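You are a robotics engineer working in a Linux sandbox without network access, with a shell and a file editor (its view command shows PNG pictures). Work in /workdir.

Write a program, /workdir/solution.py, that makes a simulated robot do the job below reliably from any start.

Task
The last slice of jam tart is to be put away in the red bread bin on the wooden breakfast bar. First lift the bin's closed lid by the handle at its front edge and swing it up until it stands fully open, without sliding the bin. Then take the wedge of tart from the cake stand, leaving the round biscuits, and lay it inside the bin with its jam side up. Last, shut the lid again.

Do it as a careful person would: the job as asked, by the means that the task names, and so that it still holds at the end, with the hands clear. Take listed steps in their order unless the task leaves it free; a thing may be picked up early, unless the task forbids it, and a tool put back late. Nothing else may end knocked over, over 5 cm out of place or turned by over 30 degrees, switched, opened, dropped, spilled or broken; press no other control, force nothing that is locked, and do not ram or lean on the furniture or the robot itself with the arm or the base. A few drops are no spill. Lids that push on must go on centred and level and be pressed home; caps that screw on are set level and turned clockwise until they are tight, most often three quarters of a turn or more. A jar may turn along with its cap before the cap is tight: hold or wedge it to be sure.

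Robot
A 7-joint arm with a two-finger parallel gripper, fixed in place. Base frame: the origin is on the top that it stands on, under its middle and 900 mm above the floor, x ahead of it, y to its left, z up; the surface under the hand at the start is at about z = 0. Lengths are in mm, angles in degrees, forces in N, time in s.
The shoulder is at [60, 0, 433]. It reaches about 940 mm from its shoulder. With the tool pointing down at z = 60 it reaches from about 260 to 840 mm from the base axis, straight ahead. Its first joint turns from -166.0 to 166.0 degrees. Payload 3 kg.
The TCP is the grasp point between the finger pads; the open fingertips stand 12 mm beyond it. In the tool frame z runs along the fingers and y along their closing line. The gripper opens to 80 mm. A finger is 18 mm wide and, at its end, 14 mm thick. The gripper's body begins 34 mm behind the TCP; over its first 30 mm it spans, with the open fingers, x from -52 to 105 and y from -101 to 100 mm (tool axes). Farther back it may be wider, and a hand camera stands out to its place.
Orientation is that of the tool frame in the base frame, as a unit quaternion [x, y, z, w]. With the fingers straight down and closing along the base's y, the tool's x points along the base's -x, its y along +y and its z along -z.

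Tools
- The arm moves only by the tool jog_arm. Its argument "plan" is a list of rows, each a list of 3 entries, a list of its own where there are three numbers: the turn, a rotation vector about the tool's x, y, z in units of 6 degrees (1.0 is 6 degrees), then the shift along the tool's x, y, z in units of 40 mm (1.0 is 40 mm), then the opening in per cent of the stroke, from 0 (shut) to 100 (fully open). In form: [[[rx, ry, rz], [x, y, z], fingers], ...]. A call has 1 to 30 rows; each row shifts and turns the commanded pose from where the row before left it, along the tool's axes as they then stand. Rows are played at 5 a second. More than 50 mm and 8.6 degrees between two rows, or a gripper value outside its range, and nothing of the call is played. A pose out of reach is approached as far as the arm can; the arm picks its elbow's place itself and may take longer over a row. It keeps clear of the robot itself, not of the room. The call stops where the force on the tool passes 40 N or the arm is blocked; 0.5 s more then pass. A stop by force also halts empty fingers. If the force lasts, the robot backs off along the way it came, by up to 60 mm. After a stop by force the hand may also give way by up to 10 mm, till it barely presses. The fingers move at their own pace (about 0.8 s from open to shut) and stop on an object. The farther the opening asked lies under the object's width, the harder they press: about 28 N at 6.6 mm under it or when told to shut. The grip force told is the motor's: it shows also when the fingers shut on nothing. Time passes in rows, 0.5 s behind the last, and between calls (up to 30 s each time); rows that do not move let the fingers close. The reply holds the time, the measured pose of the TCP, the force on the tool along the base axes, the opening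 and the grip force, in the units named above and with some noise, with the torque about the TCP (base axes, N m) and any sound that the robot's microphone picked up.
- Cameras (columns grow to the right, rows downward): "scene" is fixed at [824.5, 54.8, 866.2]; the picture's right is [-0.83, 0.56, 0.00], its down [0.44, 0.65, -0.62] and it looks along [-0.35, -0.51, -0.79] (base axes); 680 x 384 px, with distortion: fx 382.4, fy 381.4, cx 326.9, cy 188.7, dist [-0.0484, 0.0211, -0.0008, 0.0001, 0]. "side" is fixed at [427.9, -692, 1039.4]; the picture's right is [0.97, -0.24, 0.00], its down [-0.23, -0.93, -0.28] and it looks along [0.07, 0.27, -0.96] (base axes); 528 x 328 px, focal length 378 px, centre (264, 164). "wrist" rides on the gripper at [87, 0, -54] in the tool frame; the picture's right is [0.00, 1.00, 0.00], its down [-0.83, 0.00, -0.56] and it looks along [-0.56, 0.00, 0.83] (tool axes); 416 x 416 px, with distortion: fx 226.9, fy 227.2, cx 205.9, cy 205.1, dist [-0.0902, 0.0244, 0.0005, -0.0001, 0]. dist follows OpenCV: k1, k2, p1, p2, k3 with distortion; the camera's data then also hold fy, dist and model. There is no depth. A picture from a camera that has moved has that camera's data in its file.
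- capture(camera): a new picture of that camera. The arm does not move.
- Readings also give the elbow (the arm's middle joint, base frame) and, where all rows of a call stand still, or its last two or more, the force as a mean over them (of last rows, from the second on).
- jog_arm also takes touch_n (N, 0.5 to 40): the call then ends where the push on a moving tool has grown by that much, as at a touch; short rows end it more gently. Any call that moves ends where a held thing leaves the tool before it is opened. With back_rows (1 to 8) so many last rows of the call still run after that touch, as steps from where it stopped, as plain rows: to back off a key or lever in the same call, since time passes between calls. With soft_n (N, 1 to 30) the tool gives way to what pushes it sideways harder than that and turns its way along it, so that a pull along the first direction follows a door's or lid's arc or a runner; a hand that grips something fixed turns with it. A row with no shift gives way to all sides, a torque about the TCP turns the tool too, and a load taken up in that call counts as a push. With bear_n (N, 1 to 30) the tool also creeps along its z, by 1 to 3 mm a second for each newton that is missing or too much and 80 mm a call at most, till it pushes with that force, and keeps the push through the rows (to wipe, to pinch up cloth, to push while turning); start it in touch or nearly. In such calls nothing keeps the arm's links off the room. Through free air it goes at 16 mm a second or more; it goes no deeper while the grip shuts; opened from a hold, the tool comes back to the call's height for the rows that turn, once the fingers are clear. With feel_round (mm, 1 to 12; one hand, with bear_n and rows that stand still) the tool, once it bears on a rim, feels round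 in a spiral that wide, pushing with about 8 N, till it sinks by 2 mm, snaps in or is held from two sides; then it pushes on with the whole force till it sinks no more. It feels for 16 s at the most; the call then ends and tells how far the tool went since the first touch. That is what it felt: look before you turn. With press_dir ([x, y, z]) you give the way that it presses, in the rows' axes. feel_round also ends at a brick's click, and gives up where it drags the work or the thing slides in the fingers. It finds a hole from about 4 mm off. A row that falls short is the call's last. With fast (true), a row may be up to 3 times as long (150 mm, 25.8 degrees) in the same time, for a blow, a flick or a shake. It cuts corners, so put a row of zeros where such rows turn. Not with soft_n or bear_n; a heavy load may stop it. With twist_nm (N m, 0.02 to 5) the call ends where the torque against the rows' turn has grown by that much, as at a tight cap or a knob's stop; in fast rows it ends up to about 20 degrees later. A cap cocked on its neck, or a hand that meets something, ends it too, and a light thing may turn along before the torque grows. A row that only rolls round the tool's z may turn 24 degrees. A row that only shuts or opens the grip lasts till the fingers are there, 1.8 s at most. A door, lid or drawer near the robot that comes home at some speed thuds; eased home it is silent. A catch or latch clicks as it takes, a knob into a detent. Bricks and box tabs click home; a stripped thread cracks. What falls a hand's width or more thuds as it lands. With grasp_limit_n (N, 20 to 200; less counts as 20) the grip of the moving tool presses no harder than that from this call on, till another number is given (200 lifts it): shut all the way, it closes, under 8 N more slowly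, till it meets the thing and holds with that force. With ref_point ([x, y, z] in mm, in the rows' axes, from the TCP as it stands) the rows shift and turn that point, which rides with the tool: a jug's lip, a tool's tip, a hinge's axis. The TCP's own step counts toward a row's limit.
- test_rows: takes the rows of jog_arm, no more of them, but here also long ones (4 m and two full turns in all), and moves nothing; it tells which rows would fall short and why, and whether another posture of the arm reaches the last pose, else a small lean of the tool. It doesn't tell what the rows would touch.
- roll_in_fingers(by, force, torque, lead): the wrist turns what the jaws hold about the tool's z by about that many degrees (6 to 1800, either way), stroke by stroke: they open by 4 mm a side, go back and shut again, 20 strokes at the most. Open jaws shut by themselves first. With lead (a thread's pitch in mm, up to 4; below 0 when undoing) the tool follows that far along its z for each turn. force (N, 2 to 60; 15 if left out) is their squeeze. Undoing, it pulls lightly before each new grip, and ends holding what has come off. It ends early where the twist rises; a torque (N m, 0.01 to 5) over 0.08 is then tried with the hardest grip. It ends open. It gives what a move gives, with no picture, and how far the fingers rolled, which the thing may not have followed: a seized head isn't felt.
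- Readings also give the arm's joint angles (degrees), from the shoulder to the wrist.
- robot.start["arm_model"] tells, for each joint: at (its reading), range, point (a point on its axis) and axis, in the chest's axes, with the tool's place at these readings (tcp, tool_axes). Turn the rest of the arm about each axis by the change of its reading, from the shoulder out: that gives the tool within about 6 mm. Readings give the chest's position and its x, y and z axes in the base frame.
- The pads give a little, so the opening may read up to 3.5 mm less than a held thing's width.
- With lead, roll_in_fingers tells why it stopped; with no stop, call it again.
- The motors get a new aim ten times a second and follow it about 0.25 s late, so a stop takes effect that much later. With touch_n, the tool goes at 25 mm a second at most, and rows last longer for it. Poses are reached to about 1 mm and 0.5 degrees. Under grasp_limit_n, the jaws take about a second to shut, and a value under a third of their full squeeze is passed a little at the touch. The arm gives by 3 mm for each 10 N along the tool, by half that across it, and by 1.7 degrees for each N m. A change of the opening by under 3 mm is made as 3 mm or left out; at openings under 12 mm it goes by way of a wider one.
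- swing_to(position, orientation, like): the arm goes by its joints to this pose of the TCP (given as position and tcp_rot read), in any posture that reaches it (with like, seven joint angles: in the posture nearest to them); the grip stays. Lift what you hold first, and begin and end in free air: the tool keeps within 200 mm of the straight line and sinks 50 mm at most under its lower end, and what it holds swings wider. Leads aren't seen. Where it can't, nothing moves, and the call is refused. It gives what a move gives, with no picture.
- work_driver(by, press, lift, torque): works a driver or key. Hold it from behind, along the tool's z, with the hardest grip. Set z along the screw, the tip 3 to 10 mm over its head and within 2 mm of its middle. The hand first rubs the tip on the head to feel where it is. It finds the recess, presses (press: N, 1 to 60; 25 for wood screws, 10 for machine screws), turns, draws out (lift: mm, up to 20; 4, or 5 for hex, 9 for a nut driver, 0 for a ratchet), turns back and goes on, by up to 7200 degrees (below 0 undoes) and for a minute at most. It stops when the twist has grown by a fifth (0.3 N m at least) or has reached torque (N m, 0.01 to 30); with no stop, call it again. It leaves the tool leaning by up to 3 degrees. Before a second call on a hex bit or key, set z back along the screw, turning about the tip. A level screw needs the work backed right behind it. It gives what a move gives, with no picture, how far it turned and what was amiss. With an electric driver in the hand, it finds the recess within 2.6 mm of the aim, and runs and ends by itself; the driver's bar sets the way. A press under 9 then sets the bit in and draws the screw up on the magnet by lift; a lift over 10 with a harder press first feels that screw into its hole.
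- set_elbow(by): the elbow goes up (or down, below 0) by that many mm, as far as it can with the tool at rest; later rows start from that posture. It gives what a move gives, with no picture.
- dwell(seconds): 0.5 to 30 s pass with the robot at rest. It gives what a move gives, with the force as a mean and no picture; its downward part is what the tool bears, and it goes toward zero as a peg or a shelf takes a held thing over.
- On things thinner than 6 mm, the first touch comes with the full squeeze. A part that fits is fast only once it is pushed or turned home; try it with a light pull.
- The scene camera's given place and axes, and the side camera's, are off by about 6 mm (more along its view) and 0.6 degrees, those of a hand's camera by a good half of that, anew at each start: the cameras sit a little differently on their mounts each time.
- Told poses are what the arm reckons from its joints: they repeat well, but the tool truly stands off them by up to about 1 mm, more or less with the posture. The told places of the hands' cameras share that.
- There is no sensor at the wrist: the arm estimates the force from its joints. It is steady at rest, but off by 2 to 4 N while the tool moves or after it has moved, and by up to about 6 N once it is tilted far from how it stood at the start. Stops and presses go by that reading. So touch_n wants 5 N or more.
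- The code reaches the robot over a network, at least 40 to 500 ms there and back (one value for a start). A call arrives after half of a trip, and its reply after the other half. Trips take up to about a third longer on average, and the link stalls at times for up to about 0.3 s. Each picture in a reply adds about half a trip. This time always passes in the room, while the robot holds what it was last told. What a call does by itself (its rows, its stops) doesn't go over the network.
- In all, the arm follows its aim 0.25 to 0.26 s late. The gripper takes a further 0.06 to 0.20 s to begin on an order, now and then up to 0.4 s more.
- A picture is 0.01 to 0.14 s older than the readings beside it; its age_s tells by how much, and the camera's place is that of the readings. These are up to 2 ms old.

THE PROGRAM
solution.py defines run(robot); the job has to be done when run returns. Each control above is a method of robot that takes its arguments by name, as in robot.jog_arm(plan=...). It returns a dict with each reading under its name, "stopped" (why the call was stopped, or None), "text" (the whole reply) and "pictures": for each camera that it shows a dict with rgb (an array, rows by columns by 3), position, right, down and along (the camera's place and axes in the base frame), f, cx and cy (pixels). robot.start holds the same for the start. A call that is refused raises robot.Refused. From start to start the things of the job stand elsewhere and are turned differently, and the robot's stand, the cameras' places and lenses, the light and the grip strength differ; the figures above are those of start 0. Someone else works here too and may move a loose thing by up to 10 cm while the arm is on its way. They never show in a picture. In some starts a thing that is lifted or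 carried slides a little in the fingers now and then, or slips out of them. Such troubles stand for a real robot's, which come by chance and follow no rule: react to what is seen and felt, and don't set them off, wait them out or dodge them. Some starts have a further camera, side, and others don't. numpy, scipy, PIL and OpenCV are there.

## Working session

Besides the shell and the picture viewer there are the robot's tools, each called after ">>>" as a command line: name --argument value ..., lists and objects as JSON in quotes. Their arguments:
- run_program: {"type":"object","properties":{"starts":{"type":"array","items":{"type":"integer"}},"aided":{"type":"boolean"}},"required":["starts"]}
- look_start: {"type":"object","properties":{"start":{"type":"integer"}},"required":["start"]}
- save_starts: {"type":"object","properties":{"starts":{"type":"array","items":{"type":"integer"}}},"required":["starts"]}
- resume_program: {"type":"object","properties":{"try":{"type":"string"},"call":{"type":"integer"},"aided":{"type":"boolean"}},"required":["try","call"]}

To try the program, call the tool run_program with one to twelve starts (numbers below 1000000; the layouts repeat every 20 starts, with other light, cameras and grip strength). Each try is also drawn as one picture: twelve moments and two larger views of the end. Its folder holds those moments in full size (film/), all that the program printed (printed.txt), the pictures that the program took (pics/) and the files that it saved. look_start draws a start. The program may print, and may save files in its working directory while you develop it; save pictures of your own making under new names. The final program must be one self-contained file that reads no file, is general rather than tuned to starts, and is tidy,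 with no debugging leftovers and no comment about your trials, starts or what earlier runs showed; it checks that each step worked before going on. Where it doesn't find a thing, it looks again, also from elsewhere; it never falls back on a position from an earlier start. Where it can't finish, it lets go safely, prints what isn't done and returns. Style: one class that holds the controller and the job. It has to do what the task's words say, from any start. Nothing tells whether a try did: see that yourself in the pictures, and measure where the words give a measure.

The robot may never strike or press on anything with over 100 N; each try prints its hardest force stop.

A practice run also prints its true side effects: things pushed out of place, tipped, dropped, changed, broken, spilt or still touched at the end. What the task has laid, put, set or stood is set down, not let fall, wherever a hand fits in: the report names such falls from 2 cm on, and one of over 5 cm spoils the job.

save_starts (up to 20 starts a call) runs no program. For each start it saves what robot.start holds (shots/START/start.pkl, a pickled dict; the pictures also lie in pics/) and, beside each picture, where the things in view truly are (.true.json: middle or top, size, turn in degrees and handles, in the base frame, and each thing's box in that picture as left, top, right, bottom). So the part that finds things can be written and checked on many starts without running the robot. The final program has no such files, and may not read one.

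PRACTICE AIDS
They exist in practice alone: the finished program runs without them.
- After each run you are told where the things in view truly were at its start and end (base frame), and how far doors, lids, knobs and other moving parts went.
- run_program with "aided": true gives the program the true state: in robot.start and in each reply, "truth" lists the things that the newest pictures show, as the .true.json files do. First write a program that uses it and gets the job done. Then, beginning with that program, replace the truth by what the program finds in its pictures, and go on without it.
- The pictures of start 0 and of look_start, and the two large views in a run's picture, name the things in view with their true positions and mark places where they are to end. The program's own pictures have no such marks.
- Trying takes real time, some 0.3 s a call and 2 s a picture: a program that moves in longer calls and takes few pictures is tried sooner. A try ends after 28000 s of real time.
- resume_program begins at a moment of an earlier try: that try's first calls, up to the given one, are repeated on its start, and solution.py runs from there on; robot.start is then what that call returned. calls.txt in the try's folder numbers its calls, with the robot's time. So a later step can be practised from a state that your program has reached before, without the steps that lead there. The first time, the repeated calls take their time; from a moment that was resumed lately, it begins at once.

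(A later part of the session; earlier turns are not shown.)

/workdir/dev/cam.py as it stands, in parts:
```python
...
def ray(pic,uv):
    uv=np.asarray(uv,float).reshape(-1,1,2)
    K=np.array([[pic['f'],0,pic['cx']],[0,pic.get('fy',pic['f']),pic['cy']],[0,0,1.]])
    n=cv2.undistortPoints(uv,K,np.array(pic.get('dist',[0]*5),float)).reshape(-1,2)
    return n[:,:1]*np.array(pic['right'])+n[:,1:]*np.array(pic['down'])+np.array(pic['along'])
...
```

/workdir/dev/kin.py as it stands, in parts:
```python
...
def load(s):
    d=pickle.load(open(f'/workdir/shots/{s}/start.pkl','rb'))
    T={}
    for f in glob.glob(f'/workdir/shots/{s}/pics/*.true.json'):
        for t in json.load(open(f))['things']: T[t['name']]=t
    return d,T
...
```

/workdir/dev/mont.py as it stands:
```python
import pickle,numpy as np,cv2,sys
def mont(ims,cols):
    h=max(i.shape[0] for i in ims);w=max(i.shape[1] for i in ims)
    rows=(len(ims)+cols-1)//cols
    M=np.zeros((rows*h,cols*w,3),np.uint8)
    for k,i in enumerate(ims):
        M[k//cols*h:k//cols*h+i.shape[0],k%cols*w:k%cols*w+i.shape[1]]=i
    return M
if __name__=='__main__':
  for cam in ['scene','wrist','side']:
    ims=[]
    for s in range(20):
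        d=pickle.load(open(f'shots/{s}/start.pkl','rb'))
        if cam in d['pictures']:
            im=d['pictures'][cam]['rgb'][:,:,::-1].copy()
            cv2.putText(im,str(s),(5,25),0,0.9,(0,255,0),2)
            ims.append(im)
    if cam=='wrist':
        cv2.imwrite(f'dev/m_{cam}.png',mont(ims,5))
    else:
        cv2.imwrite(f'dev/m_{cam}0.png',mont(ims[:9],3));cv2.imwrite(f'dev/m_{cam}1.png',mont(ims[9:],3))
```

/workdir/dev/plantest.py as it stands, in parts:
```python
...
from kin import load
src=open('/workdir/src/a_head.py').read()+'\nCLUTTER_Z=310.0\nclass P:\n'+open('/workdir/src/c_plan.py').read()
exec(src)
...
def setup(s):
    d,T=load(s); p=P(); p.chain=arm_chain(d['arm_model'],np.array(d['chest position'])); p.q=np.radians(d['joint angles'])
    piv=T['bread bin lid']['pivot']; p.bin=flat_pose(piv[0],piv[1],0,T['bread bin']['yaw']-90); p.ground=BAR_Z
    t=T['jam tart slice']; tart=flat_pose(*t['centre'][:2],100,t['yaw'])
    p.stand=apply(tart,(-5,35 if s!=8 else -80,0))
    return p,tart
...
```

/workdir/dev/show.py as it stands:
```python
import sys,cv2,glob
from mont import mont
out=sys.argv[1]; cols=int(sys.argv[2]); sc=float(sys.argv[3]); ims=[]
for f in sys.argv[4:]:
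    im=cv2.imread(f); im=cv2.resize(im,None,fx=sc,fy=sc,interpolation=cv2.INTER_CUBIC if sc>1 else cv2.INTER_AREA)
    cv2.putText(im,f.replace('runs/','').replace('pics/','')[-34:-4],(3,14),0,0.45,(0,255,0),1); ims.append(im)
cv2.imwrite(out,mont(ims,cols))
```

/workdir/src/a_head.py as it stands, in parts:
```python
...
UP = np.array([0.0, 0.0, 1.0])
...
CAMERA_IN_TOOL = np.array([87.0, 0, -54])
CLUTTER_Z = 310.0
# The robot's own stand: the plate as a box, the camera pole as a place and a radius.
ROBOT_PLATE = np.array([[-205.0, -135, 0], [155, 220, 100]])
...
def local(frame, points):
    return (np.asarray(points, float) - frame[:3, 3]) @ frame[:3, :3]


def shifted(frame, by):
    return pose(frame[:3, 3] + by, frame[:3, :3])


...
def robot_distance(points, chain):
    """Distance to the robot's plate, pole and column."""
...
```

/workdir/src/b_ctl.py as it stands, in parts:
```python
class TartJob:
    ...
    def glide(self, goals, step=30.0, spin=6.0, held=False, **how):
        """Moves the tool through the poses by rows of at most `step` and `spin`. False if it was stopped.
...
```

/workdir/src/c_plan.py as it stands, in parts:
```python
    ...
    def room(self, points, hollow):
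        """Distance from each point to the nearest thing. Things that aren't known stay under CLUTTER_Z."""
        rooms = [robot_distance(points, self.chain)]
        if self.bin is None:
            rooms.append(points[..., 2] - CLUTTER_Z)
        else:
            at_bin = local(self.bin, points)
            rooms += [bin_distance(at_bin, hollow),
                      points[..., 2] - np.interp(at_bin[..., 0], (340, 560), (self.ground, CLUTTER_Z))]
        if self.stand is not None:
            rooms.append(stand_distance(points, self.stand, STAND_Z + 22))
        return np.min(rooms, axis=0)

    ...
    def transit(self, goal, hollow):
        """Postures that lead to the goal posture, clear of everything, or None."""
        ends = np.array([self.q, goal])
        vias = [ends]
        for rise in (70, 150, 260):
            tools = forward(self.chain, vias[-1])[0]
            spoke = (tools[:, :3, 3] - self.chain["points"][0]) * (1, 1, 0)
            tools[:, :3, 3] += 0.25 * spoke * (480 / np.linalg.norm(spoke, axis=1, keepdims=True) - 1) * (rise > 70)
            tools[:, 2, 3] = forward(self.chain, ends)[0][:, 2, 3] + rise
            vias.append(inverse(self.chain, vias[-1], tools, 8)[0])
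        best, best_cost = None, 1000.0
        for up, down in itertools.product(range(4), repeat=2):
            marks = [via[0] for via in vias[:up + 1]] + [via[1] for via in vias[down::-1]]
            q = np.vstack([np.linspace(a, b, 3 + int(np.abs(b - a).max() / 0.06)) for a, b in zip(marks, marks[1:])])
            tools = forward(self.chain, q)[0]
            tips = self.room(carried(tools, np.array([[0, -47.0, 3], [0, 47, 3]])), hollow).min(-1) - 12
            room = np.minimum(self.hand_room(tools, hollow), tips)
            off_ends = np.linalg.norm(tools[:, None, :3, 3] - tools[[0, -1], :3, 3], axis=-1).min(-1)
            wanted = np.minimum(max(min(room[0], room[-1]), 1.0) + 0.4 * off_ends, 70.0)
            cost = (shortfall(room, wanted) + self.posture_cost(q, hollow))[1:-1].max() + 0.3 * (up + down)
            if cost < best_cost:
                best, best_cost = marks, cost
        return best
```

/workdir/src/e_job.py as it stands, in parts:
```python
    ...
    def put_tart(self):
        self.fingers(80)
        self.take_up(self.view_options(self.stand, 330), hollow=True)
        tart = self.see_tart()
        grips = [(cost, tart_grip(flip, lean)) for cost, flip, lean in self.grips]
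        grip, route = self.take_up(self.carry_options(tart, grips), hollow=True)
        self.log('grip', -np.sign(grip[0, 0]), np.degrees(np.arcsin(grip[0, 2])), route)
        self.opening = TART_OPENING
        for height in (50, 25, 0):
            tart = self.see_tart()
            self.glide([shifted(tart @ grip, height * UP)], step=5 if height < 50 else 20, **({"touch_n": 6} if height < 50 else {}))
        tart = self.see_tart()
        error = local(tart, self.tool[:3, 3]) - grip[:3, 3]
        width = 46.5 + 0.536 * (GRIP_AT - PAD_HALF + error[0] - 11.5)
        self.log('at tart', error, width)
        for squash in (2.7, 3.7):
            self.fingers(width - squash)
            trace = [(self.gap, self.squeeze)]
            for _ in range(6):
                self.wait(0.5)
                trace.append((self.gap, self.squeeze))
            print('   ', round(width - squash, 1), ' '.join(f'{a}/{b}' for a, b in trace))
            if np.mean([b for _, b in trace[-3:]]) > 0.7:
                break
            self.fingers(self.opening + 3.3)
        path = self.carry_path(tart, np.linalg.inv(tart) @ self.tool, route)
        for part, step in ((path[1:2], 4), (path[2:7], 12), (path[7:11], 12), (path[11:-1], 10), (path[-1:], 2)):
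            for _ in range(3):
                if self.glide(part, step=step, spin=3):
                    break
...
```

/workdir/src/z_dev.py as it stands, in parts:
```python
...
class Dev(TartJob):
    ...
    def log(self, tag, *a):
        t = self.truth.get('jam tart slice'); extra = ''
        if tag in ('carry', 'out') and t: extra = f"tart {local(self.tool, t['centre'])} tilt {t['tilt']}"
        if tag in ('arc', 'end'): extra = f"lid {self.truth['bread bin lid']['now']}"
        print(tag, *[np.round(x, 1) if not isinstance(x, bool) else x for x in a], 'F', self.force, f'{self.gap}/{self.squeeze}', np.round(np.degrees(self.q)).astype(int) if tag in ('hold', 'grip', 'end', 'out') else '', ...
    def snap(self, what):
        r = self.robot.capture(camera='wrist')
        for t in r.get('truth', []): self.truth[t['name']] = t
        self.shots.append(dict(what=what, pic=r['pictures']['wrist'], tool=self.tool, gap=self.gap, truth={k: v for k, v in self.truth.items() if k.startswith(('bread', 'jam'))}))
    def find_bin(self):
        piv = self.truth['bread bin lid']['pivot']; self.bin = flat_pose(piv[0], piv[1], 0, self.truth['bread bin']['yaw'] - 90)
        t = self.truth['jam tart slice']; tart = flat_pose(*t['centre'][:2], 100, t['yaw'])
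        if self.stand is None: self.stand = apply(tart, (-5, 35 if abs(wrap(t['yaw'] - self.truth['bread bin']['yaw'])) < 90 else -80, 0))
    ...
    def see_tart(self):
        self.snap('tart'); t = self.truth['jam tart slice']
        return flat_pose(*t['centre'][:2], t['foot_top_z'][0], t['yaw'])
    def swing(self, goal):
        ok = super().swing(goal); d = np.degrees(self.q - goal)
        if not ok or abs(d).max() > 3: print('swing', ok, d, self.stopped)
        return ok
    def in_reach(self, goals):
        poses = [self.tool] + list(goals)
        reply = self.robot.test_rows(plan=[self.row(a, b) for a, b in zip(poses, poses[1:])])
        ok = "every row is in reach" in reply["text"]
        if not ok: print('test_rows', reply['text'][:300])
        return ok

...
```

View /workdir/dev/a.png

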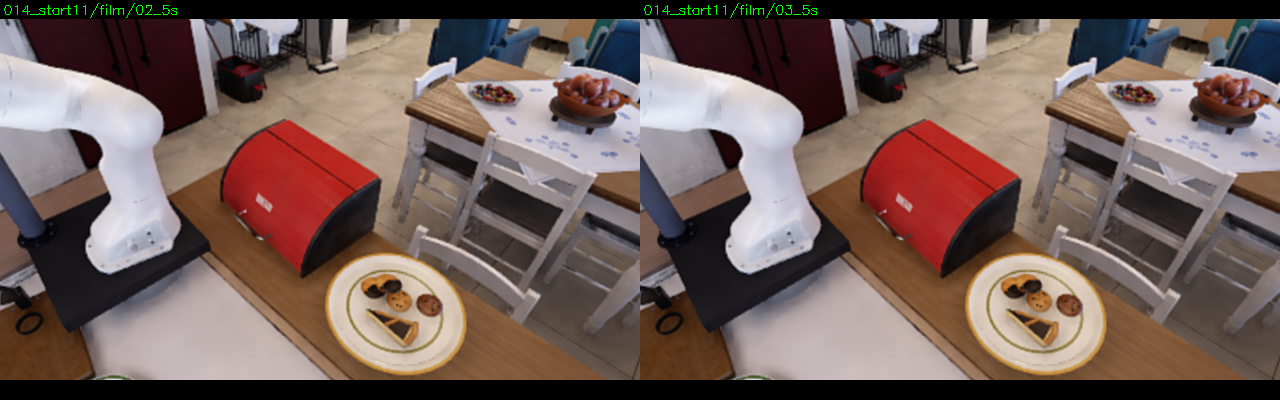

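```bash
cd /workdir && python3 dev/show.py dev/a.png 2 1.3 shots/4/pics/000_side.png shots/5/pics/000_side.png shots/1/pics/000_side.png shots/11/pics/000_side.png
```

```text
(no output)
```

View /workdir/dev/a.png

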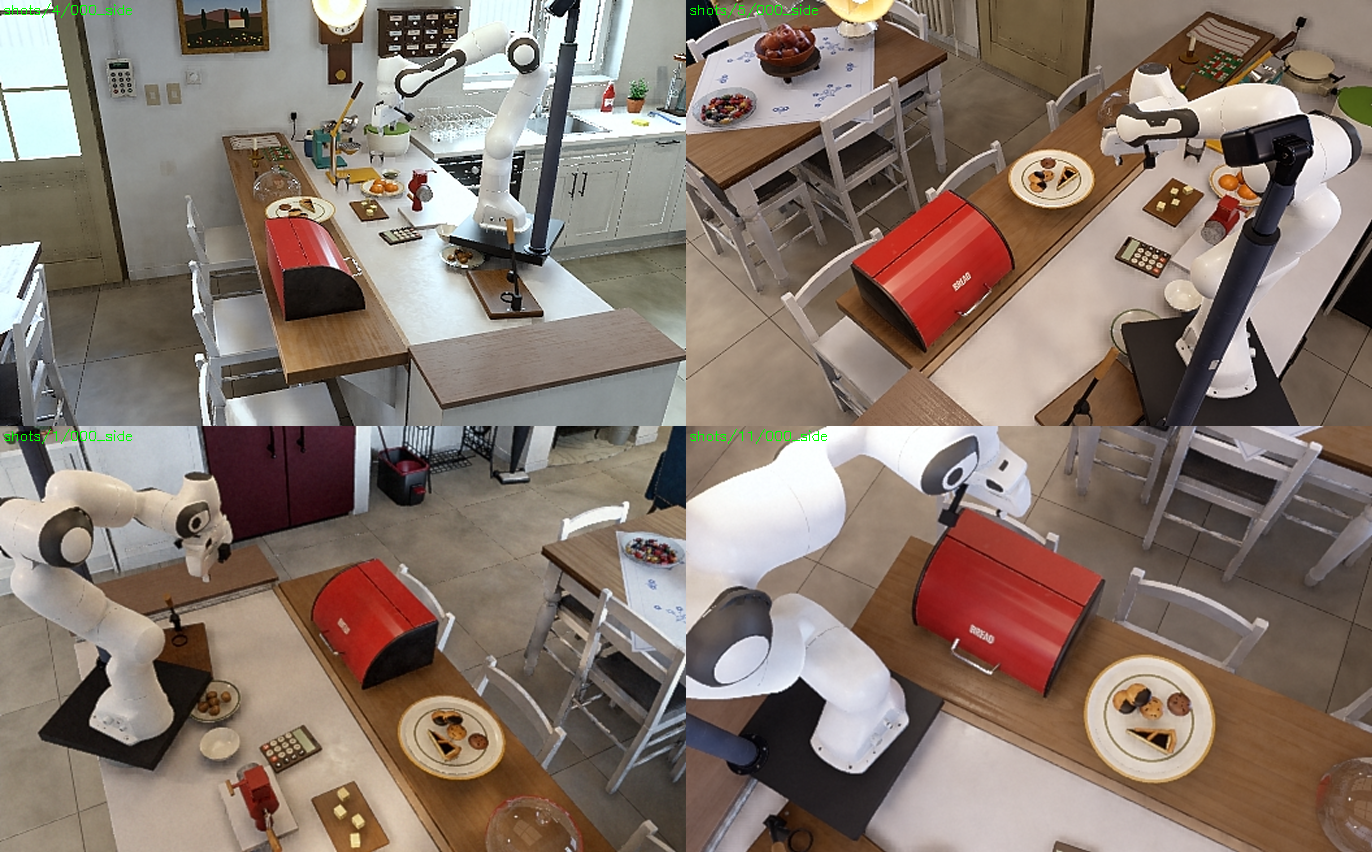

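```bash
cd /workdir && cat > /tmp/t.py <<'EOF'
import sys; sys.path.insert(0,'/workdir/dev')
from plantest import *
from cam import ray
A=np.zeros((3,3));b=np.zeros(3)
for s,uv in ((4,(261,24)),(5,(132,17))):
    p,_=setup(s); pic=load(s)[0]['pictures']['side']; c=local(p.bin,pic['position']); r=ray(pic,[uv])[0]@p.bin[:3,:3]; r/=np.linalg.norm(r)
    M=np.eye(3)-np.outer(r,r); A+=M; b+=M@c
print(np.linalg.solve(A,b))
EOF
python3 /tmp/t.py
python3 - <<'EOF'
s=open('src/c_plan.py').read()
s=s.replace('''Things that aren't known stay under CLUTTER_Z."""
        rooms = [robot_distance(points, self.chain)]''','''Unknown things are under CLUTTER_Z or over LAMP_Z."""
        rooms = [robot_distance(points, self.chain), LAMP_Z - points[..., 2]]''')
s=s.replace("0.3 * (up + down)","0.6 * (up + down)").replace("0.4 * off_ends, 70.0)","0.3 * off_ends, 60.0)")
open('src/c_plan.py','w').write(s)
s=open('src/a_head.py').read()
s=s.replace("CLUTTER_Z = 310.0\n","CLUTTER_Z = 310.0           # things on the counter stay under this height\nLAMP_Z = 870.0              # lamps hang over this one\n")
open('src/a_head.py','w').write(s)
s=open('src/z_dev.py').read()
s=s.replace("not isinstance(x, bool)","not isinstance(x, (bool, np.bool_))")
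open('src/z_dev.py','w').write(s)
EOF
cat src/a_head.py src/b_ctl.py src/c_plan.py src/e_job.py src/z_dev.py > solution.py && python3 -c "import solution"
```

```text
[ 102. -114.  895.]
```

>>> run_program --starts '[11]' --aided true

```text
start 11: the program ran to its end; ended at 125 s after 75 calls; force stops 0; side effects: none; picture: runs/015_start11/film.png
truly, at the start (base frame, mm): bread bin lid middle [347.0, -133.0, 136.0], turned to -0.0 degrees (shut 0.0, open 78.0); jam tart slice middle [291.0, -569.0, 109.0], turned -74.0 degrees; bread bin middle [414.0, -134.0, 113.0], turned -91.0 degrees
truly, at the end (base frame, mm): bread bin lid middle [347.0, -133.0, 136.0], turned to -0.0 degrees (shut 0.0, open 78.0); jam tart slice middle [404.0, -66.0, 39.0], turned -2.0 degrees; bread bin middle [414.0, -134.0, 113.0], turned -91.0 degrees; dipped biscuit middle [338.0, -487.0, 106.0], turned -106.0 degrees; dipped biscuit middle [364.0, -505.0, 117.0], turned -105.0 degrees; cake stand middle [335.0, -548.0, 63.0], turned -86.0 degrees; chocolate chip biscuit middle [355.0, -544.0, 106.0], turned -106.0 degrees; cocoa biscuit middle [392.0, -594.0, 106.0], turned -106.0 degrees
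truly, parts that move: bread bin lid turns from 0 (shut) to 78 (open) degrees: -0 at the start, -0 to 78 on the way, -0 at the end; calculator divide key slides from 0 (shut) to 3 (open) mm: -0 at the start, -0 to -0 on the way, -0 at the end; calculator key 9 slides from 0 (shut) to 3 (open) mm: -0 at the start, -0 to -0 on the way, -0 at the end; calculator key 8 slides from 0 (shut) to 3 (open) mm: -0 at the start, -0 to -0 on the way, -0 at the end; calculator key 7 slides from 0 (shut) to 3 (open) mm: -0 at the start, -0 to -0 on the way, -0 at the end; calculator times key slides from 0 (shut) to 3 (open) mm: -0 at the start, -0 to -0 on the way, -0 at the end; calculator key 6 slides from 0 (shut) to 3 (open) mm: -0 at the start, -0 to -0 on the way, -0 at the end; calculator key 5 slides from 0 (shut) to 3 (open) mm: -0 at the start, -0 to -0 on the way, -0 at the end
hold [-1 49 56 24 25] F [ 2.   0.8 -0.1] 80.1/0.0 [-47   7 -34 166  62  54 -58]  
at handle True F [-0.7  0.8 -0.8] 23.8/0.1   
shut F [-1.   0.7 -0.5] 7.9/21.3   
arc True F [-5.6  1.4 -3.2] 8.1/21.3   lid 24.9
arc True F [-0.1 -1.6 -5. ] 7.9/21.0   lid 50.6
arc True F [-1.5 -2.6 -3.5] 8.1/20.6   lid 76.0
end True [ -2.3  25.4 238.1] F [-5.6 -0.6 -3. ] 8.1/21.2 [-23   2  -6 151  81  38 -18]  lid 78.0
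grip 1.0 0.0 [ 73. 105. 245. 120.] F [ 0.4  0.2 -0.2] 79.4/0.1 [-89  33  22 111 -18  39  18]  
at tart [0.2 0.5 6.1] 43.6 F [ 0.  -0.8 -0.6] 54.3/0.0  stopped in row 5: the force on the tool changed by as much as was asked; the commanded pose now lies on the row's line, as far along as the tool got 
    40.9 35.9/9.3 41.6/1.4 41.4/1.1 41.4/0.9 41.4/0.9 41.4/0.6 41.4/0.8
carry F [ 0.   0.1 -2.8] 41.4/0.9   tart [ 4.3 -0.1 11.4] tilt 0
carry F [ 1.4 -1.8 -1.8] 41.4/1.6   tart [ 4.4 -0.5 10.7] tilt 0
carry F [ 1.  -1.9 -0.7] 41.4/1.0   tart [ 4.7 -0.1 11.6] tilt 0
carry F [-0.7 -0.5 -0.1] 41.4/1.2   tart [ 5.1  0.1 10.7] tilt 0
carry F [ 0.3  0.7 -1.7] 41.4/1.8   tart [ 4.3 -0.4 10.8] tilt 0
out F [ 1.9  0.9 -2.2] 58.3/0.1 [ -61   22   -2  158 -109   -1   55]  tart [-97.5  66.6  67. ] tilt 0
hold [-1 49 56 24 25] F [ 0.2  0.  -3.5] 58.3/0.0 [-53 -18   7 156  57  54  -4]  
at handle True F [ 0.  -0.9 -0. ] 24.2/0.0   
shut F [-3.  -0.1 -0.4] 8.1/20.8   
arc True F [4.2 1.5 3.5] 7.9/20.6   lid 53.2
arc True F [ 1.9 -1.7 -0.2] 8.1/20.8   lid 27.4
arc True F [-0.6 -4.1  0.1] 7.9/21.4   lid 2.1
end False [203.   26.6  74.7] F [ 0.  -2.2  0.9] 7.9/20.7 [-60  28   0 159  94  46 -75] stopped in row 19: the force on the tool changed by as much as was asked; the commanded pose now lies on the row's line, as far along as the tool got lid -0.0
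```

```bash
cd /workdir && python3 - <<'EOF'
import pickle
S=pickle.load(open('runs/015_start11/shots.pkl','rb'))
for i,s in enumerate(S): t=s['truth']['jam tart slice']; print(i,s['what'],s['tool'][:3,3].round(),t['centre'],t['yaw'],s['truth']['bread bin lid']['now'])
import cv2,numpy as np
ims=[cv2.resize(s['pic']['rgb'][...,::-1],(277,277),interpolation=cv2.INTER_AREA) for s in S]
while len(ims)%6: ims.append(ims[0]*0)
cv2.imwrite('dev/a.png',np.vstack([np.hstack(ims[i:i+6]) for i in range(0,len(ims),6)]))
EOF
```

```text
0 bin [ 332. -134.  470.] [291.0, -569.0, 109.0] -74.0 -0.0
1 bin [ 176. -209.  164.] [291.0, -569.0, 109.0] -74.0 -0.0
2 bin [ 223. -179.  112.] [291.0, -569.0, 109.0] -74.0 -0.0
3 bin [ 414. -195.  306.] [291.0, -569.0, 109.0] -74.0 78.0
4 tart [ 259. -554.  350.] [291.0, -569.0, 109.0] -74.0 78.0
5 tart [ 292. -574.  203.] [291.0, -569.0, 109.0] -74.0 78.0
6 tart [ 293. -575.  164.] [291.0, -569.0, 109.0] -74.0 78.0
7 tart [ 293. -574.  138.] [291.0, -569.0, 109.0] -74.0 78.0
8 tart [ 293. -575.  120.] [291.0, -569.0, 109.0] -74.0 78.0
9 tart [ 292. -574.  139.] [291.0, -570.0, 128.0] -74.0 78.0
10 tart [ 214. -348.  140.] [210.0, -346.0, 129.0] -38.0 78.0
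11 tart [ 247. -187.   92.] [242.0, -186.0, 80.0] -8.0 78.0
12 tart [ 358. -132.   63.] [353.0, -132.0, 52.0] -1.0 78.0
13 tart [ 358. -134.   50.] [354.0, -134.0, 39.0] -1.0 78.0
14 tart [ 247. -186.  105.] [354.0, -134.0, 39.0] -1.0 78.0
15 bin [ 389. -212.  335.] [354.0, -134.0, 39.0] -1.0 78.0
16 bin [ 429. -183.  278.] [354.0, -134.0, 39.0] -1.0 78.0
17 bin [ 200. -192.  136.] [404.0, -66.0, 39.0] -2.0 -0.0
```

View /workdir/dev/a.png

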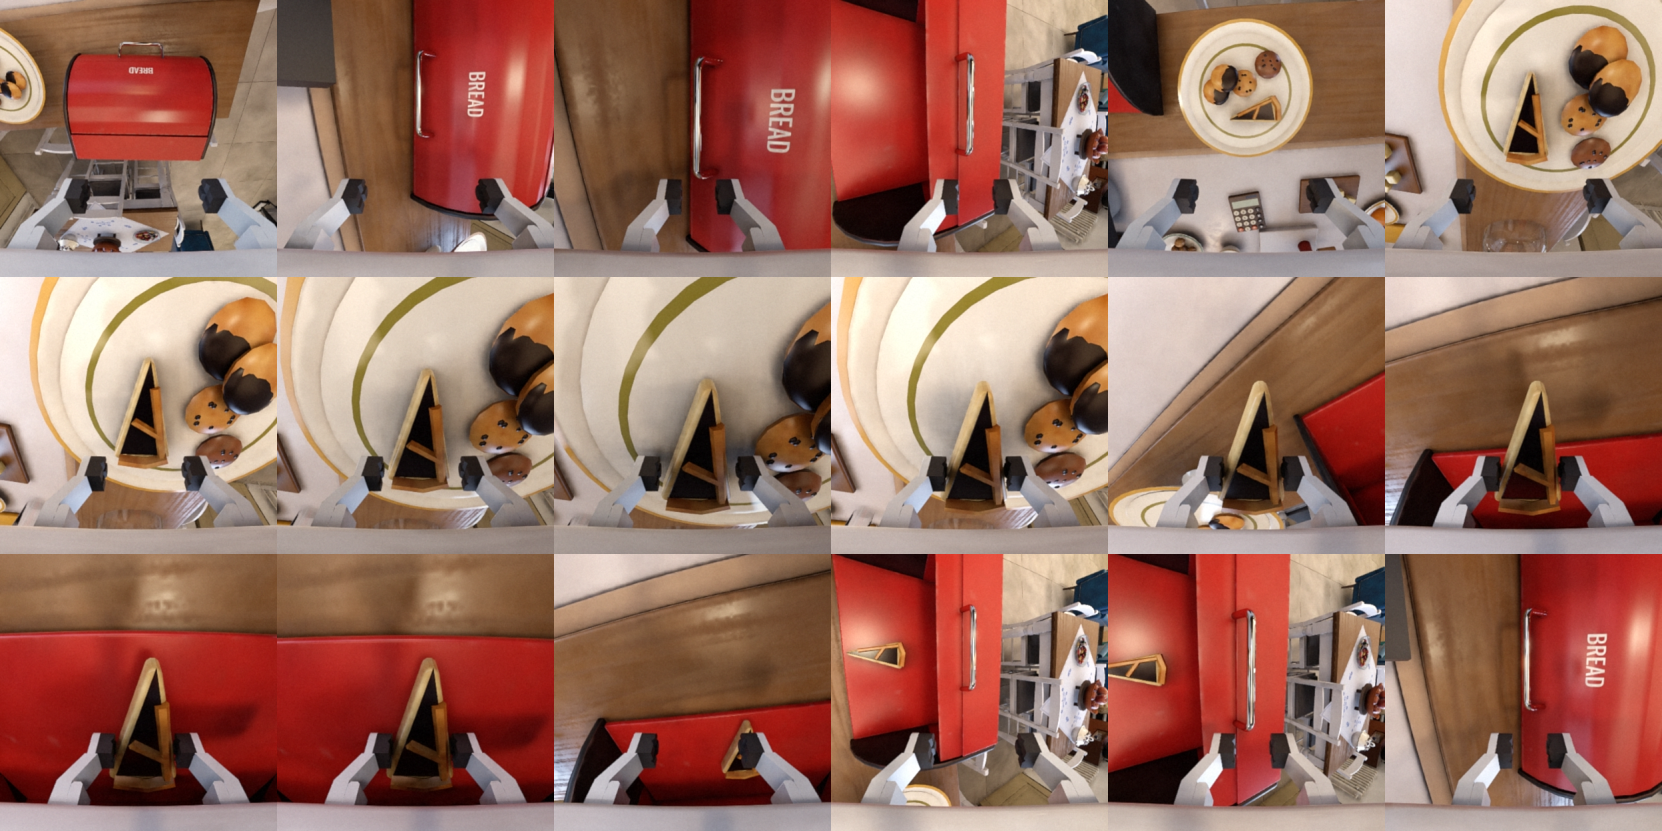

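```bash
cd /workdir && python3 - <<'EOF'
s=open('src/e_job.py').read()
s=s.replace('''        for height in (50, 25, 0):
            tart = self.see_tart()
            self.glide([shifted(tart @ grip, height * UP)], step=5 if height < 50 else 20, **({"touch_n": 6} if height < 50 else {}))
''','''        for height in (50, 25, 0):
            tart = self.see_tart()
            if not self.glide([shifted(tart @ grip, height * UP)], step=5 if height < 50 else 20, **({"touch_n": 8} if height < 50 else {})):
                self.log('descent stop')
                self.glide([shifted(tart @ grip, height * UP)], step=3, touch_n=8)
''')
s=s.replace("            print('   ', round(width - squash, 1), ' '.join(f'{a}/{b}' for a, b in trace))","            self.say(round(width - squash, 1), ' '.join(f'{a}/{b}' for a, b in trace))")
open('src/e_job.py','w').write(s)
s=open('src/z_dev.py').read()
s=s.replace("        print(tag,","        self.say(tag,").replace("print('swing'","self.say('swing'").replace("print('test_rows'","self.say('test_rows'").replace("self.stopped or ''","(self.stopped or '')[:60]")
s=s.replace("    def snap(","    def say(self, *a):\n        with open('log.txt', 'a') as f: print(*a, file=f)\n    def snap(")
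s=s.replace("    def find_bin(self):","    def find_bin(self):\n        if not self.shots: self.shots.append(dict(what='start', pics=self.robot.start['pictures'], tool=self.tool, gap=self.gap, truth=dict(self.truth)))")
s=s.replace("k.startswith(('bread', 'jam'))","k.startswith(('bread', 'jam', 'cake'))")
open('src/z_dev.py','w').write(s)
EOF
cat src/a_head.py src/b_ctl.py src/c_plan.py src/e_job.py src/z_dev.py > solution.py && python3 -c "import solution"
```

```text
(no output)
```

>>> run_program --starts '[2,6,8,12,16,18]' --aided true

```text
start 2: the program ran to its end; ended at 117 s after 85 calls; force stops 0; side effects: none; picture: runs/016_start2/film.png
truly, at the start (base frame, mm): bread bin lid middle [88.0, 744.0, 136.0], turned to -0.0 degrees (shut 0.0, open 78.0); jam tart slice middle [512.0, 713.0, 109.0], turned 5.0 degrees; bread bin middle [85.0, 810.0, 113.0], turned 3.0 degrees; nutcracker lever middle [-287.0, 239.0, 180.0], turned to 0.1 degrees (shut 0.0, open 55.0)
truly, at the end (base frame, mm): bread bin lid middle [88.0, 744.0, 136.0], turned to -0.0 degrees (shut 0.0, open 78.0); jam tart slice middle [86.0, 749.0, 39.0], turned 63.0 degrees; bread bin middle [85.0, 810.0, 113.0], turned 3.0 degrees; calculator key 7 middle [236.0, 364.0, 16.0], slid to -0.0 (shut 0.0, open 3.0); calculator key 8 middle [260.0, 365.0, 16.0], slid to -0.0 (shut 0.0, open 3.0); calculator key 4 middle [236.0, 340.0, 16.0], slid to -0.0 (shut 0.0, open 3.0); calculator key 9 middle [284.0, 365.0, 16.0], slid to -0.0 (shut 0.0, open 3.0); calculator key 5 middle [260.0, 340.0, 16.0], slid to -0.0 (shut 0.0, open 3.0); calculator middle [272.0, 351.0, 7.0], turned 1.0 degrees; calculator divide key middle [308.0, 366.0, 16.0],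 slid to -0.0 (shut 0.0, open 3.0); calculator key 1 middle [237.0, 315.0, 16.0], slid to -0.0 (shut 0.0, open 3.0); calculator key 6 middle [284.0, 341.0, 16.0], slid to -0.0 (shut 0.0, open 3.0); calculator key 2 middle [261.0, 316.0, 16.0], slid to -0.0 (shut 0.0, open 3.0); calculator times key middle [308.0, 341.0, 16.0], slid to -0.0 (shut 0.0, open 3.0); calculator key 3 middle [285.0, 316.0, 16.0], slid to -0.0 (shut 0.0, open 3.0); calculator clear key middle [237.0, 291.0, 16.0], slid to -0.0 (shut 0.0, open 3.0)
truly, parts that move: bread bin lid turns from 0 (shut) to 78 (open) degrees: -0 at the start, -0 to 78 on the way, -0 at the end; nutcracker lever turns from 0 (shut) to 55 (open) degrees: 0.1 at the start, 0.1 to 0.1 on the way, 0.1 at the end; calculator key 7 slides from 0 (shut) to 3 (open) mm: -0 at the start, -0 to -0 on the way, -0 at the end; calculator key 8 slides from 0 (shut) to 3 (open) mm: -0 at the start, -0 to -0 on the way, -0 at the end; calculator key 4 slides from 0 (shut) to 3 (open) mm: -0 at the start, -0 to -0 on the way, -0 at the end; calculator key 9 slides from 0 (shut) to 3 (open) mm: -0 at the start, -0 to -0 on the way, -0 at the end; calculator key 5 slides from 0 (shut) to 3 (open) mm: -0 at the start, -0 to -0 on the way, -0 at the end; calculator divide key slides from 0 (shut) to 3 (open) mm: -0 at the start, -0 to -0 on the way, -0 at the end

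start 6: the program ran to its end; ended at 115 s after 77 calls; force stops 0; side effects: none; picture: runs/016_start6/film.png
truly, at the start (base frame, mm): bread bin lid middle [275.0, -216.0, 136.0], turned to -0.0 degrees (shut 0.0, open 78.0); jam tart slice middle [288.0, -676.0, 109.0], turned -73.0 degrees; bread bin middle [342.0, -210.0, 113.0], turned -85.0 degrees
truly, at the end (base frame, mm): bread bin lid middle [275.0, -216.0, 136.0], turned to -0.0 degrees (shut 0.0, open 78.0); jam tart slice middle [283.0, -215.0, 39.0], turned 35.0 degrees; bread bin middle [342.0, -210.0, 113.0], turned -85.0 degrees; walnut middle [-189.0, -359.0, 21.0], turned 10.0 degrees; dipped biscuit middle [334.0, -593.0, 106.0], turned -105.0 degrees; walnut middle [-229.0, -338.0, 21.0], turned 134.0 degrees; walnut middle [-227.0, -368.0, 21.0], turned -83.0 degrees; nut dish middle [-229.0, -360.0, 14.0], turned -85.0 degrees; walnut middle [-232.0, -400.0, 20.0], turned -86.0 degrees; calculator middle [-59.0, -602.0, 7.0], turned -77.0 degrees; dipped biscuit middle [360.0, -612.0, 117.0], turned -107.0 degrees; walnut middle [-262.0, -371.0, 19.0], turned 170.0 degrees; cake stand middle [331.0, -655.0, 63.0], turned -85.0 degrees; chocolate chip biscuit middle [352.0, -652.0, 106.0], turned -106.0 degrees
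truly, parts that move: bread bin lid turns from 0 (shut) to 78 (open) degrees: -0 at the start, -0 to 78 on the way, -0 at the end; nutcracker lever turns from 0 (shut) to 55 (open) degrees: 0.1 at the start, 0.1 to 0.1 on the way, 0.1 at the end; calculator divide key slides from 0 (shut) to 3 (open) mm: -0 at the start, -0 to -0 on the way, -0 at the end; calculator key 9 slides from 0 (shut) to 3 (open) mm: -0 at the start, -0 to -0 on the way, -0 at the end; calculator key 8 slides from 0 (shut) to 3 (open) mm: -0 at the start, -0 to -0 on the way, -0 at the end; calculator times key slides from 0 (shut) to 3 (open) mm: -0 at the start, -0 to -0 on the way, -0 at the end; calculator key 7 slides from 0 (shut) to 3 (open) mm: -0 at the start, -0 to -0 on the way, -0 at the end; calculator key 6 slides from 0 (shut) to 3 (open) mm: -0 at the start, -0 to -0 on the way, -0 at the end

start 8: the program ran to its end; ended at 144 s after 82 calls; force stops 0; side effects: tart slice tipped; tart slice was dropped, not set down; jam tart slice was let fall 10 cm into its place; picture: runs/016_start8/film.png
truly, at the start (base frame, mm): bread bin lid middle [468.0, 515.0, 136.0], turned to -0.0 degrees (shut 0.0, open 78.0); jam tart slice middle [760.0, 150.0, 109.0], turned 131.0 degrees; bread bin middle [521.0, 555.0, 113.0], turned -53.0 degrees; walnut middle [202.0, 165.0, 21.0], turned 45.0 degrees; calculator key 7 middle [431.0, 74.0, 16.0], slid to -0.0 (shut 0.0, open 3.0); calculator key 4 middle [414.0, 56.0, 16.0], slid to -0.0 (shut 0.0, open 3.0)
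truly, at the end (base frame, mm): bread bin lid middle [468.0, 515.0, 136.0], turned to -0.0 degrees (shut 0.0, open 78.0); jam tart slice middle [571.0, 152.0, 9.0], turned 166.0 degrees; bread bin middle [521.0, 555.0, 113.0], turned -53.0 degrees; walnut middle [202.0, 165.0, 21.0], turned 45.0 degrees; walnut middle [176.0, 135.0, 21.0], turned -48.0 degrees; nut dish middle [170.0, 141.0, 14.0], turned -50.0 degrees; walnut middle [191.0, 106.0, 20.0], turned -51.0 degrees; calculator key 7 middle [431.0, 74.0, 16.0], slid to -0.0 (shut 0.0, open 3.0); nutcracker lever middle [-33.0, 345.0, 180.0], turned to 0.1 degrees (shut 0.0, open 55.0); calculator key 4 middle [414.0, 56.0, 16.0], slid to -0.0 (shut 0.0, open 3.0); calculator key 8 middle [449.0, 58.0, 16.0], slid to -0.0 (shut 0.0, open 3.0); lever nutcracker middle [-15.0, 313.0, 39.0], turned 30.0 degrees; calculator key 1 middle [398.0, 38.0, 16.0], slid to -0.0 (shut 0.0, open 3.0); calculator key 5 middle [432.0, 40.0, 16.0], slid to -0.0 (shut 0.0, open 3.0); calculator key 9 middle [466.0, 42.0, 16.0], slid to -0.0 (shut 0.0, open 3.0); calculator middle [448.0, 40.0, 7.0], turned -42.0 degrees
truly, parts that move: bread bin lid turns from 0 (shut) to 78 (open) degrees: -0 at the start, -0 to 78 on the way, -0 at the end; calculator key 7 slides from 0 (shut) to 3 (open) mm: -0 at the start, -0 to -0 on the way, -0 at the end; calculator key 4 slides from 0 (shut) to 3 (open) mm: -0 at the start, -0 to -0 on the way, -0 at the end; nutcracker lever turns from 0 (shut) to 55 (open) degrees: 0.1 at the start, 0.1 to 0.1 on the way, 0.1 at the end; calculator key 8 slides from 0 (shut) to 3 (open) mm: -0 at the start, -0 to -0 on the way, -0 at the end; calculator key 1 slides from 0 (shut) to 3 (open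) mm: -0 at the start, -0 to -0 on the way, -0 at the end; calculator key 5 slides from 0 (shut) to 3 (open) mm: -0 at the start, -0 to -0 on the way, -0 at the end; calculator key 9 slides from 0 (shut) to 3 (open) mm: -0 at the start, -0 to -0 on the way, -0 at the end

start 12: the program ran to its end; ended at 113 s after 77 calls; force stops 0; side effects: tart slice was dropped, not set down; jam tart slice was let fall 7 cm into its place; picture: runs/016_start12/film.png
truly, at the start (base frame, mm): bread bin lid middle [722.0, -427.0, 136.0], turned to -0.0 degrees (shut 0.0, open 78.0); jam tart slice middle [366.0, -719.0, 109.0], turned -126.0 degrees; bread bin middle [767.0, -476.0, 113.0], turned -138.0 degrees; calculator key 7 middle [280.0, -280.0, 16.0], slid to -0.0 (shut 0.0, open 3.0); calculator key 8 middle [264.0, -298.0, 16.0], slid to -0.0 (shut 0.0, open 3.0); calculator key 9 middle [249.0, -317.0, 16.0], slid to -0.0 (shut 0.0, open 3.0); calculator key 4 middle [261.0, -264.0, 16.0], slid to -0.0 (shut 0.0, open 3.0); calculator divide key middle [234.0, -335.0, 16.0], slid to -0.0 (shut 0.0, open 3.0); calculator key 5 middle [245.0, -283.0, 16.0], slid to -0.0 (shut 0.0, open 3.0); calculator key 6 middle [230.0, -301.0, 16.0], slid to -0.0 (shut 0.0, open 3.0); calculator middle [246.0, -299.0, 7.0], turned -130.0 degrees; calculator times key middle [215.0, -320.0, 16.0], slid to -0.0 (shut 0.0, open 3.0); calculator key 1 middle [242.0, -249.0, 16.0], slid to -0.0 (shut 0.0, open 3.0); calculator key 2 middle [227.0, -267.0, 16.0], slid to -0.0 (shut 0.0, open 3.0); calculator key 3 middle [211.0, -286.0, 16.0], slid to -0.0 (shut 0.0, open 3.0); calculator minus key middle [196.0, -304.0, 16.0], slid to -0.0 (shut 0.0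, open 3.0)
truly, at the end (base frame, mm): bread bin lid middle [722.0, -427.0, 136.0], turned to -0.0 degrees (shut 0.0, open 78.0); jam tart slice middle [364.0, -594.0, 29.0], turned -166.0 degrees; bread bin middle [767.0, -476.0, 113.0], turned -138.0 degrees; calculator key 7 middle [280.0, -280.0, 16.0], slid to -0.0 (shut 0.0, open 3.0); calculator key 8 middle [264.0, -298.0, 16.0], slid to -0.0 (shut 0.0, open 3.0); calculator key 4 middle [261.0, -264.0, 16.0], slid to -0.0 (shut 0.0, open 3.0); calculator key 9 middle [249.0, -317.0, 16.0], slid to -0.0 (shut 0.0, open 3.0); walnut middle [358.0, -47.0, 21.0], turned -42.0 degrees; calculator key 5 middle [245.0, -283.0, 16.0], slid to -0.0 (shut 0.0, open 3.0); calculator middle [246.0, -299.0, 7.0], turned -130.0 degrees; calculator key 1 middle [242.0, -249.0, 16.0], slid to -0.0 (shut 0.0, open 3.0); calculator divide key middle [234.0, -335.0, 16.0], slid to -0.0 (shut 0.0, open 3.0); calculator key 6 middle [230.0, -301.0, 16.0], slid to -0.0 (shut 0.0, open 3.0); dipped biscuit middle [460.0, -705.0, 106.0], turned -158.0 degrees; calculator key 2 middle [227.0, -267.0, 16.0], slid to -0.0 (shut 0.0, open 3.0); calculator times key middle [215.0, -320.0, 16.0], slid to -0.0 (shut 0.0, open 3.0)
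truly, parts that move: bread bin lid turns from 0 (shut) to 78 (open) degrees: -0 at the start, -0 to 78 on the way, -0 at the end; calculator key 7 slides from 0 (shut) to 3 (open) mm: -0 at the start, -0 to -0 on the way, -0 at the end; calculator key 8 slides from 0 (shut) to 3 (open) mm: -0 at the start, -0 to -0 on the way, -0 at the end; calculator key 9 slides from 0 (shut) to 3 (open) mm: -0 at the start, -0 to -0 on the way, -0 at the end; calculator key 4 slides from 0 (shut) to 3 (open) mm: -0 at the start, -0 to -0 on the way, -0 at the end; calculator divide key slides from 0 (shut) to 3 (open) mm: -0 at the start, -0 to -0 on the way, -0 at the end; calculator key 5 slides from 0 (shut) to 3 (open) mm: -0 at the start, -0 to -0 on the way, -0 at the end; calculator key 6 slides from 0 (shut) to 3 (open) mm: -0 at the start, -0 to -0 on the way, -0 at the end

start 16: the program ran to its end; ended at 106 s after 78 calls; force stops 0; side effects: none; picture: runs/016_start16/film.png
truly, at the start (base frame, mm): bread bin lid middle [313.0, -350.0, 136.0], turned to -0.0 degrees (shut 0.0, open 78.0); jam tart slice middle [250.0, -760.0, 109.0], turned -80.0 degrees; bread bin middle [379.0, -355.0, 113.0], turned -94.0 degrees; calculator divide key middle [-64.0, -536.0, 16.0], slid to -0.0 (shut 0.0, open 3.0); calculator key 9 middle [-66.0, -512.0, 16.0], slid to -0.0 (shut 0.0, open 3.0); calculator key 8 middle [-69.0, -488.0, 16.0], slid to -0.0 (shut 0.0, open 3.0); calculator times key middle [-88.0, -539.0, 16.0], slid to -0.0 (shut 0.0, open 3.0); calculator key 7 middle [-71.0, -464.0, 16.0], slid to -0.0 (shut 0.0, open 3.0); calculator key 6 middle [-91.0, -515.0, 16.0], slid to -0.0 (shut 0.0, open 3.0); calculator key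 5 middle [-93.0, -491.0, 16.0], slid to -0.0 (shut 0.0, open 3.0); calculator key 4 middle [-96.0, -467.0, 16.0], slid to -0.0 (shut 0.0, open 3.0); calculator middle [-82.0, -502.0, 7.0], turned -84.0 degrees; calculator minus key middle [-113.0, -541.0, 16.0], slid to -0.0 (shut 0.0, open 3.0); calculator key 3 middle [-115.0, -517.0, 16.0], slid to -0.0 (shut 0.0, open 3.0); calculator key 2 middle [-118.0, -493.0, 16.0], slid to -0.0 (shut 0.0, open 3.0); calculator key 1 middle [-120.0, -470.0, 16.0], slid to -0.0 (shut 0.0, open 3.0)
truly, at the end (base frame, mm): bread bin lid middle [313.0, -350.0, 136.0], turned to -0.0 degrees (shut 0.0, open 78.0); jam tart slice middle [338.0, -354.0, 39.0], turned -4.0 degrees; bread bin middle [379.0, -355.0, 113.0], turned -94.0 degrees; calculator key 7 middle [-71.0, -464.0, 16.0], slid to -0.0 (shut 0.0, open 3.0); calculator key 8 middle [-69.0, -488.0, 16.0], slid to -0.0 (shut 0.0, open 3.0); calculator key 9 middle [-66.0, -512.0, 16.0], slid to -0.0 (shut 0.0, open 3.0); calculator key 4 middle [-96.0, -467.0, 16.0], slid to -0.0 (shut 0.0, open 3.0); calculator middle [-82.0, -502.0, 7.0], turned -84.0 degrees; calculator key 5 middle [-93.0, -491.0, 16.0], slid to -0.0 (shut 0.0, open 3.0); calculator divide key middle [-64.0, -536.0, 16.0], slid to -0.0 (shut 0.0, open 3.0); calculator key 6 middle [-91.0, -515.0, 16.0], slid to -0.0 (shut 0.0, open 3.0); calculator key 1 middle [-120.0, -470.0, 16.0], slid to -0.0 (shut 0.0, open 3.0); calculator times key middle [-88.0, -539.0, 16.0], slid to -0.0 (shut 0.0, open 3.0); calculator key 2 middle [-118.0, -493.0, 16.0], slid to -0.0 (shut 0.0, open 3.0); calculator key 3 middle [-115.0, -517.0, 16.0], slid to -0.0 (shut 0.0, open 3.0); calculator clear key middle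 [-144.0, -472.0, 16.0], slid to -0.0 (shut 0.0, open 3.0)
truly, parts that move: bread bin lid turns from 0 (shut) to 78 (open) degrees: -0 at the start, -0 to 78 on the way, -0 at the end; calculator divide key slides from 0 (shut) to 3 (open) mm: -0 at the start, -0 to -0 on the way, -0 at the end; calculator key 9 slides from 0 (shut) to 3 (open) mm: -0 at the start, -0 to -0 on the way, -0 at the end; calculator key 8 slides from 0 (shut) to 3 (open) mm: -0 at the start, -0 to -0 on the way, -0 at the end; calculator times key slides from 0 (shut) to 3 (open) mm: -0 at the start, -0 to -0 on the way, -0 at the end; calculator key 7 slides from 0 (shut) to 3 (open) mm: -0 at the start, -0 to -0 on the way, -0 at the end; calculator key 6 slides from 0 (shut) to 3 (open) mm: -0 at the start, -0 to -0 on the way, -0 at the end; calculator key 5 slides from 0 (shut) to 3 (open) mm: -0 at the start, -0 to -0 on the way, -0 at the end

start 18: the program ran to its end; ended at 105 s after 76 calls; force stops 0; side effects: none; picture: runs/016_start18/film.png
truly, at the start (base frame, mm): bread bin lid middle [241.0, -231.0, 136.0], turned to -0.0 degrees (shut 0.0, open 78.0); jam tart slice middle [180.0, -712.0, 109.0], turned -82.0 degrees; bread bin middle [307.0, -232.0, 113.0], turned -90.0 degrees
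truly, at the end (base frame, mm): bread bin lid middle [241.0, -231.0, 136.0], turned to -0.0 degrees (shut 0.0, open 78.0); jam tart slice middle [245.0, -232.0, 39.0], turned 31.0 degrees; bread bin middle [307.0, -232.0, 113.0], turned -90.0 degrees; calculator key 7 middle [-137.0, -497.0, 16.0], slid to -0.0 (shut 0.0, open 3.0); calculator key 8 middle [-136.0, -520.0, 16.0], slid to -0.0 (shut 0.0, open 3.0); calculator key 4 middle [-162.0, -498.0, 16.0], slid to -0.0 (shut 0.0, open 3.0); walnut middle [-241.0, -273.0, 21.0], turned 1.0 degrees; calculator key 9 middle [-134.0, -544.0, 16.0], slid to -0.0 (shut 0.0, open 3.0); calculator key 5 middle [-160.0, -522.0, 16.0], slid to -0.0 (shut 0.0, open 3.0); calculator middle [-149.0, -533.0, 7.0], turned -86.0 degrees; calculator key 1 middle [-186.0, -500.0, 16.0], slid to -0.0 (shut 0.0, open 3.0); dipped biscuit middle [238.0, -637.0, 106.0], turned -114.0 degrees; calculator divide key middle [-133.0, -568.0, 16.0], slid to -0.0 (shut 0.0, open 3.0); calculator key 6 middle [-159.0, -546.0, 16.0], slid to -0.0 (shut 0.0, open 3.0); calculator key 2 middle [-185.0, -524.0, 16.0], slid to -0.0 (shut 0.0, open 3.0); calculator clear key middle [-211.0, -502.0, 16.0], slid to -0.0 (shut 0.0, open 3.0)
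truly, parts that move: bread bin lid turns from 0 (shut) to 78 (open) degrees: -0 at the start, -0 to 78 on the way, -0 at the end; calculator key 7 slides from 0 (shut) to 3 (open) mm: -0 at the start, -0 to -0 on the way, -0 at the end; calculator key 8 slides from 0 (shut) to 3 (open) mm: -0 at the start, -0 to -0 on the way, -0 at the end; calculator key 4 slides from 0 (shut) to 3 (open) mm: -0 at the start, -0 to -0 on the way, -0 at the end; calculator key 9 slides from 0 (shut) to 3 (open) mm: -0 at the start, -0 to -0 on the way, -0 at the end; calculator key 5 slides from 0 (shut) to 3 (open) mm: -0 at the start, -0 to -0 on the way, -0 at the end; calculator key 1 slides from 0 (shut) to 3 (open) mm: -0 at the start, -0 to -0 on the way, -0 at the end; calculator divide key slides from 0 (shut) to 3 (open) mm: -0 at the start, -0 to -0 on the way, -0 at the end
```

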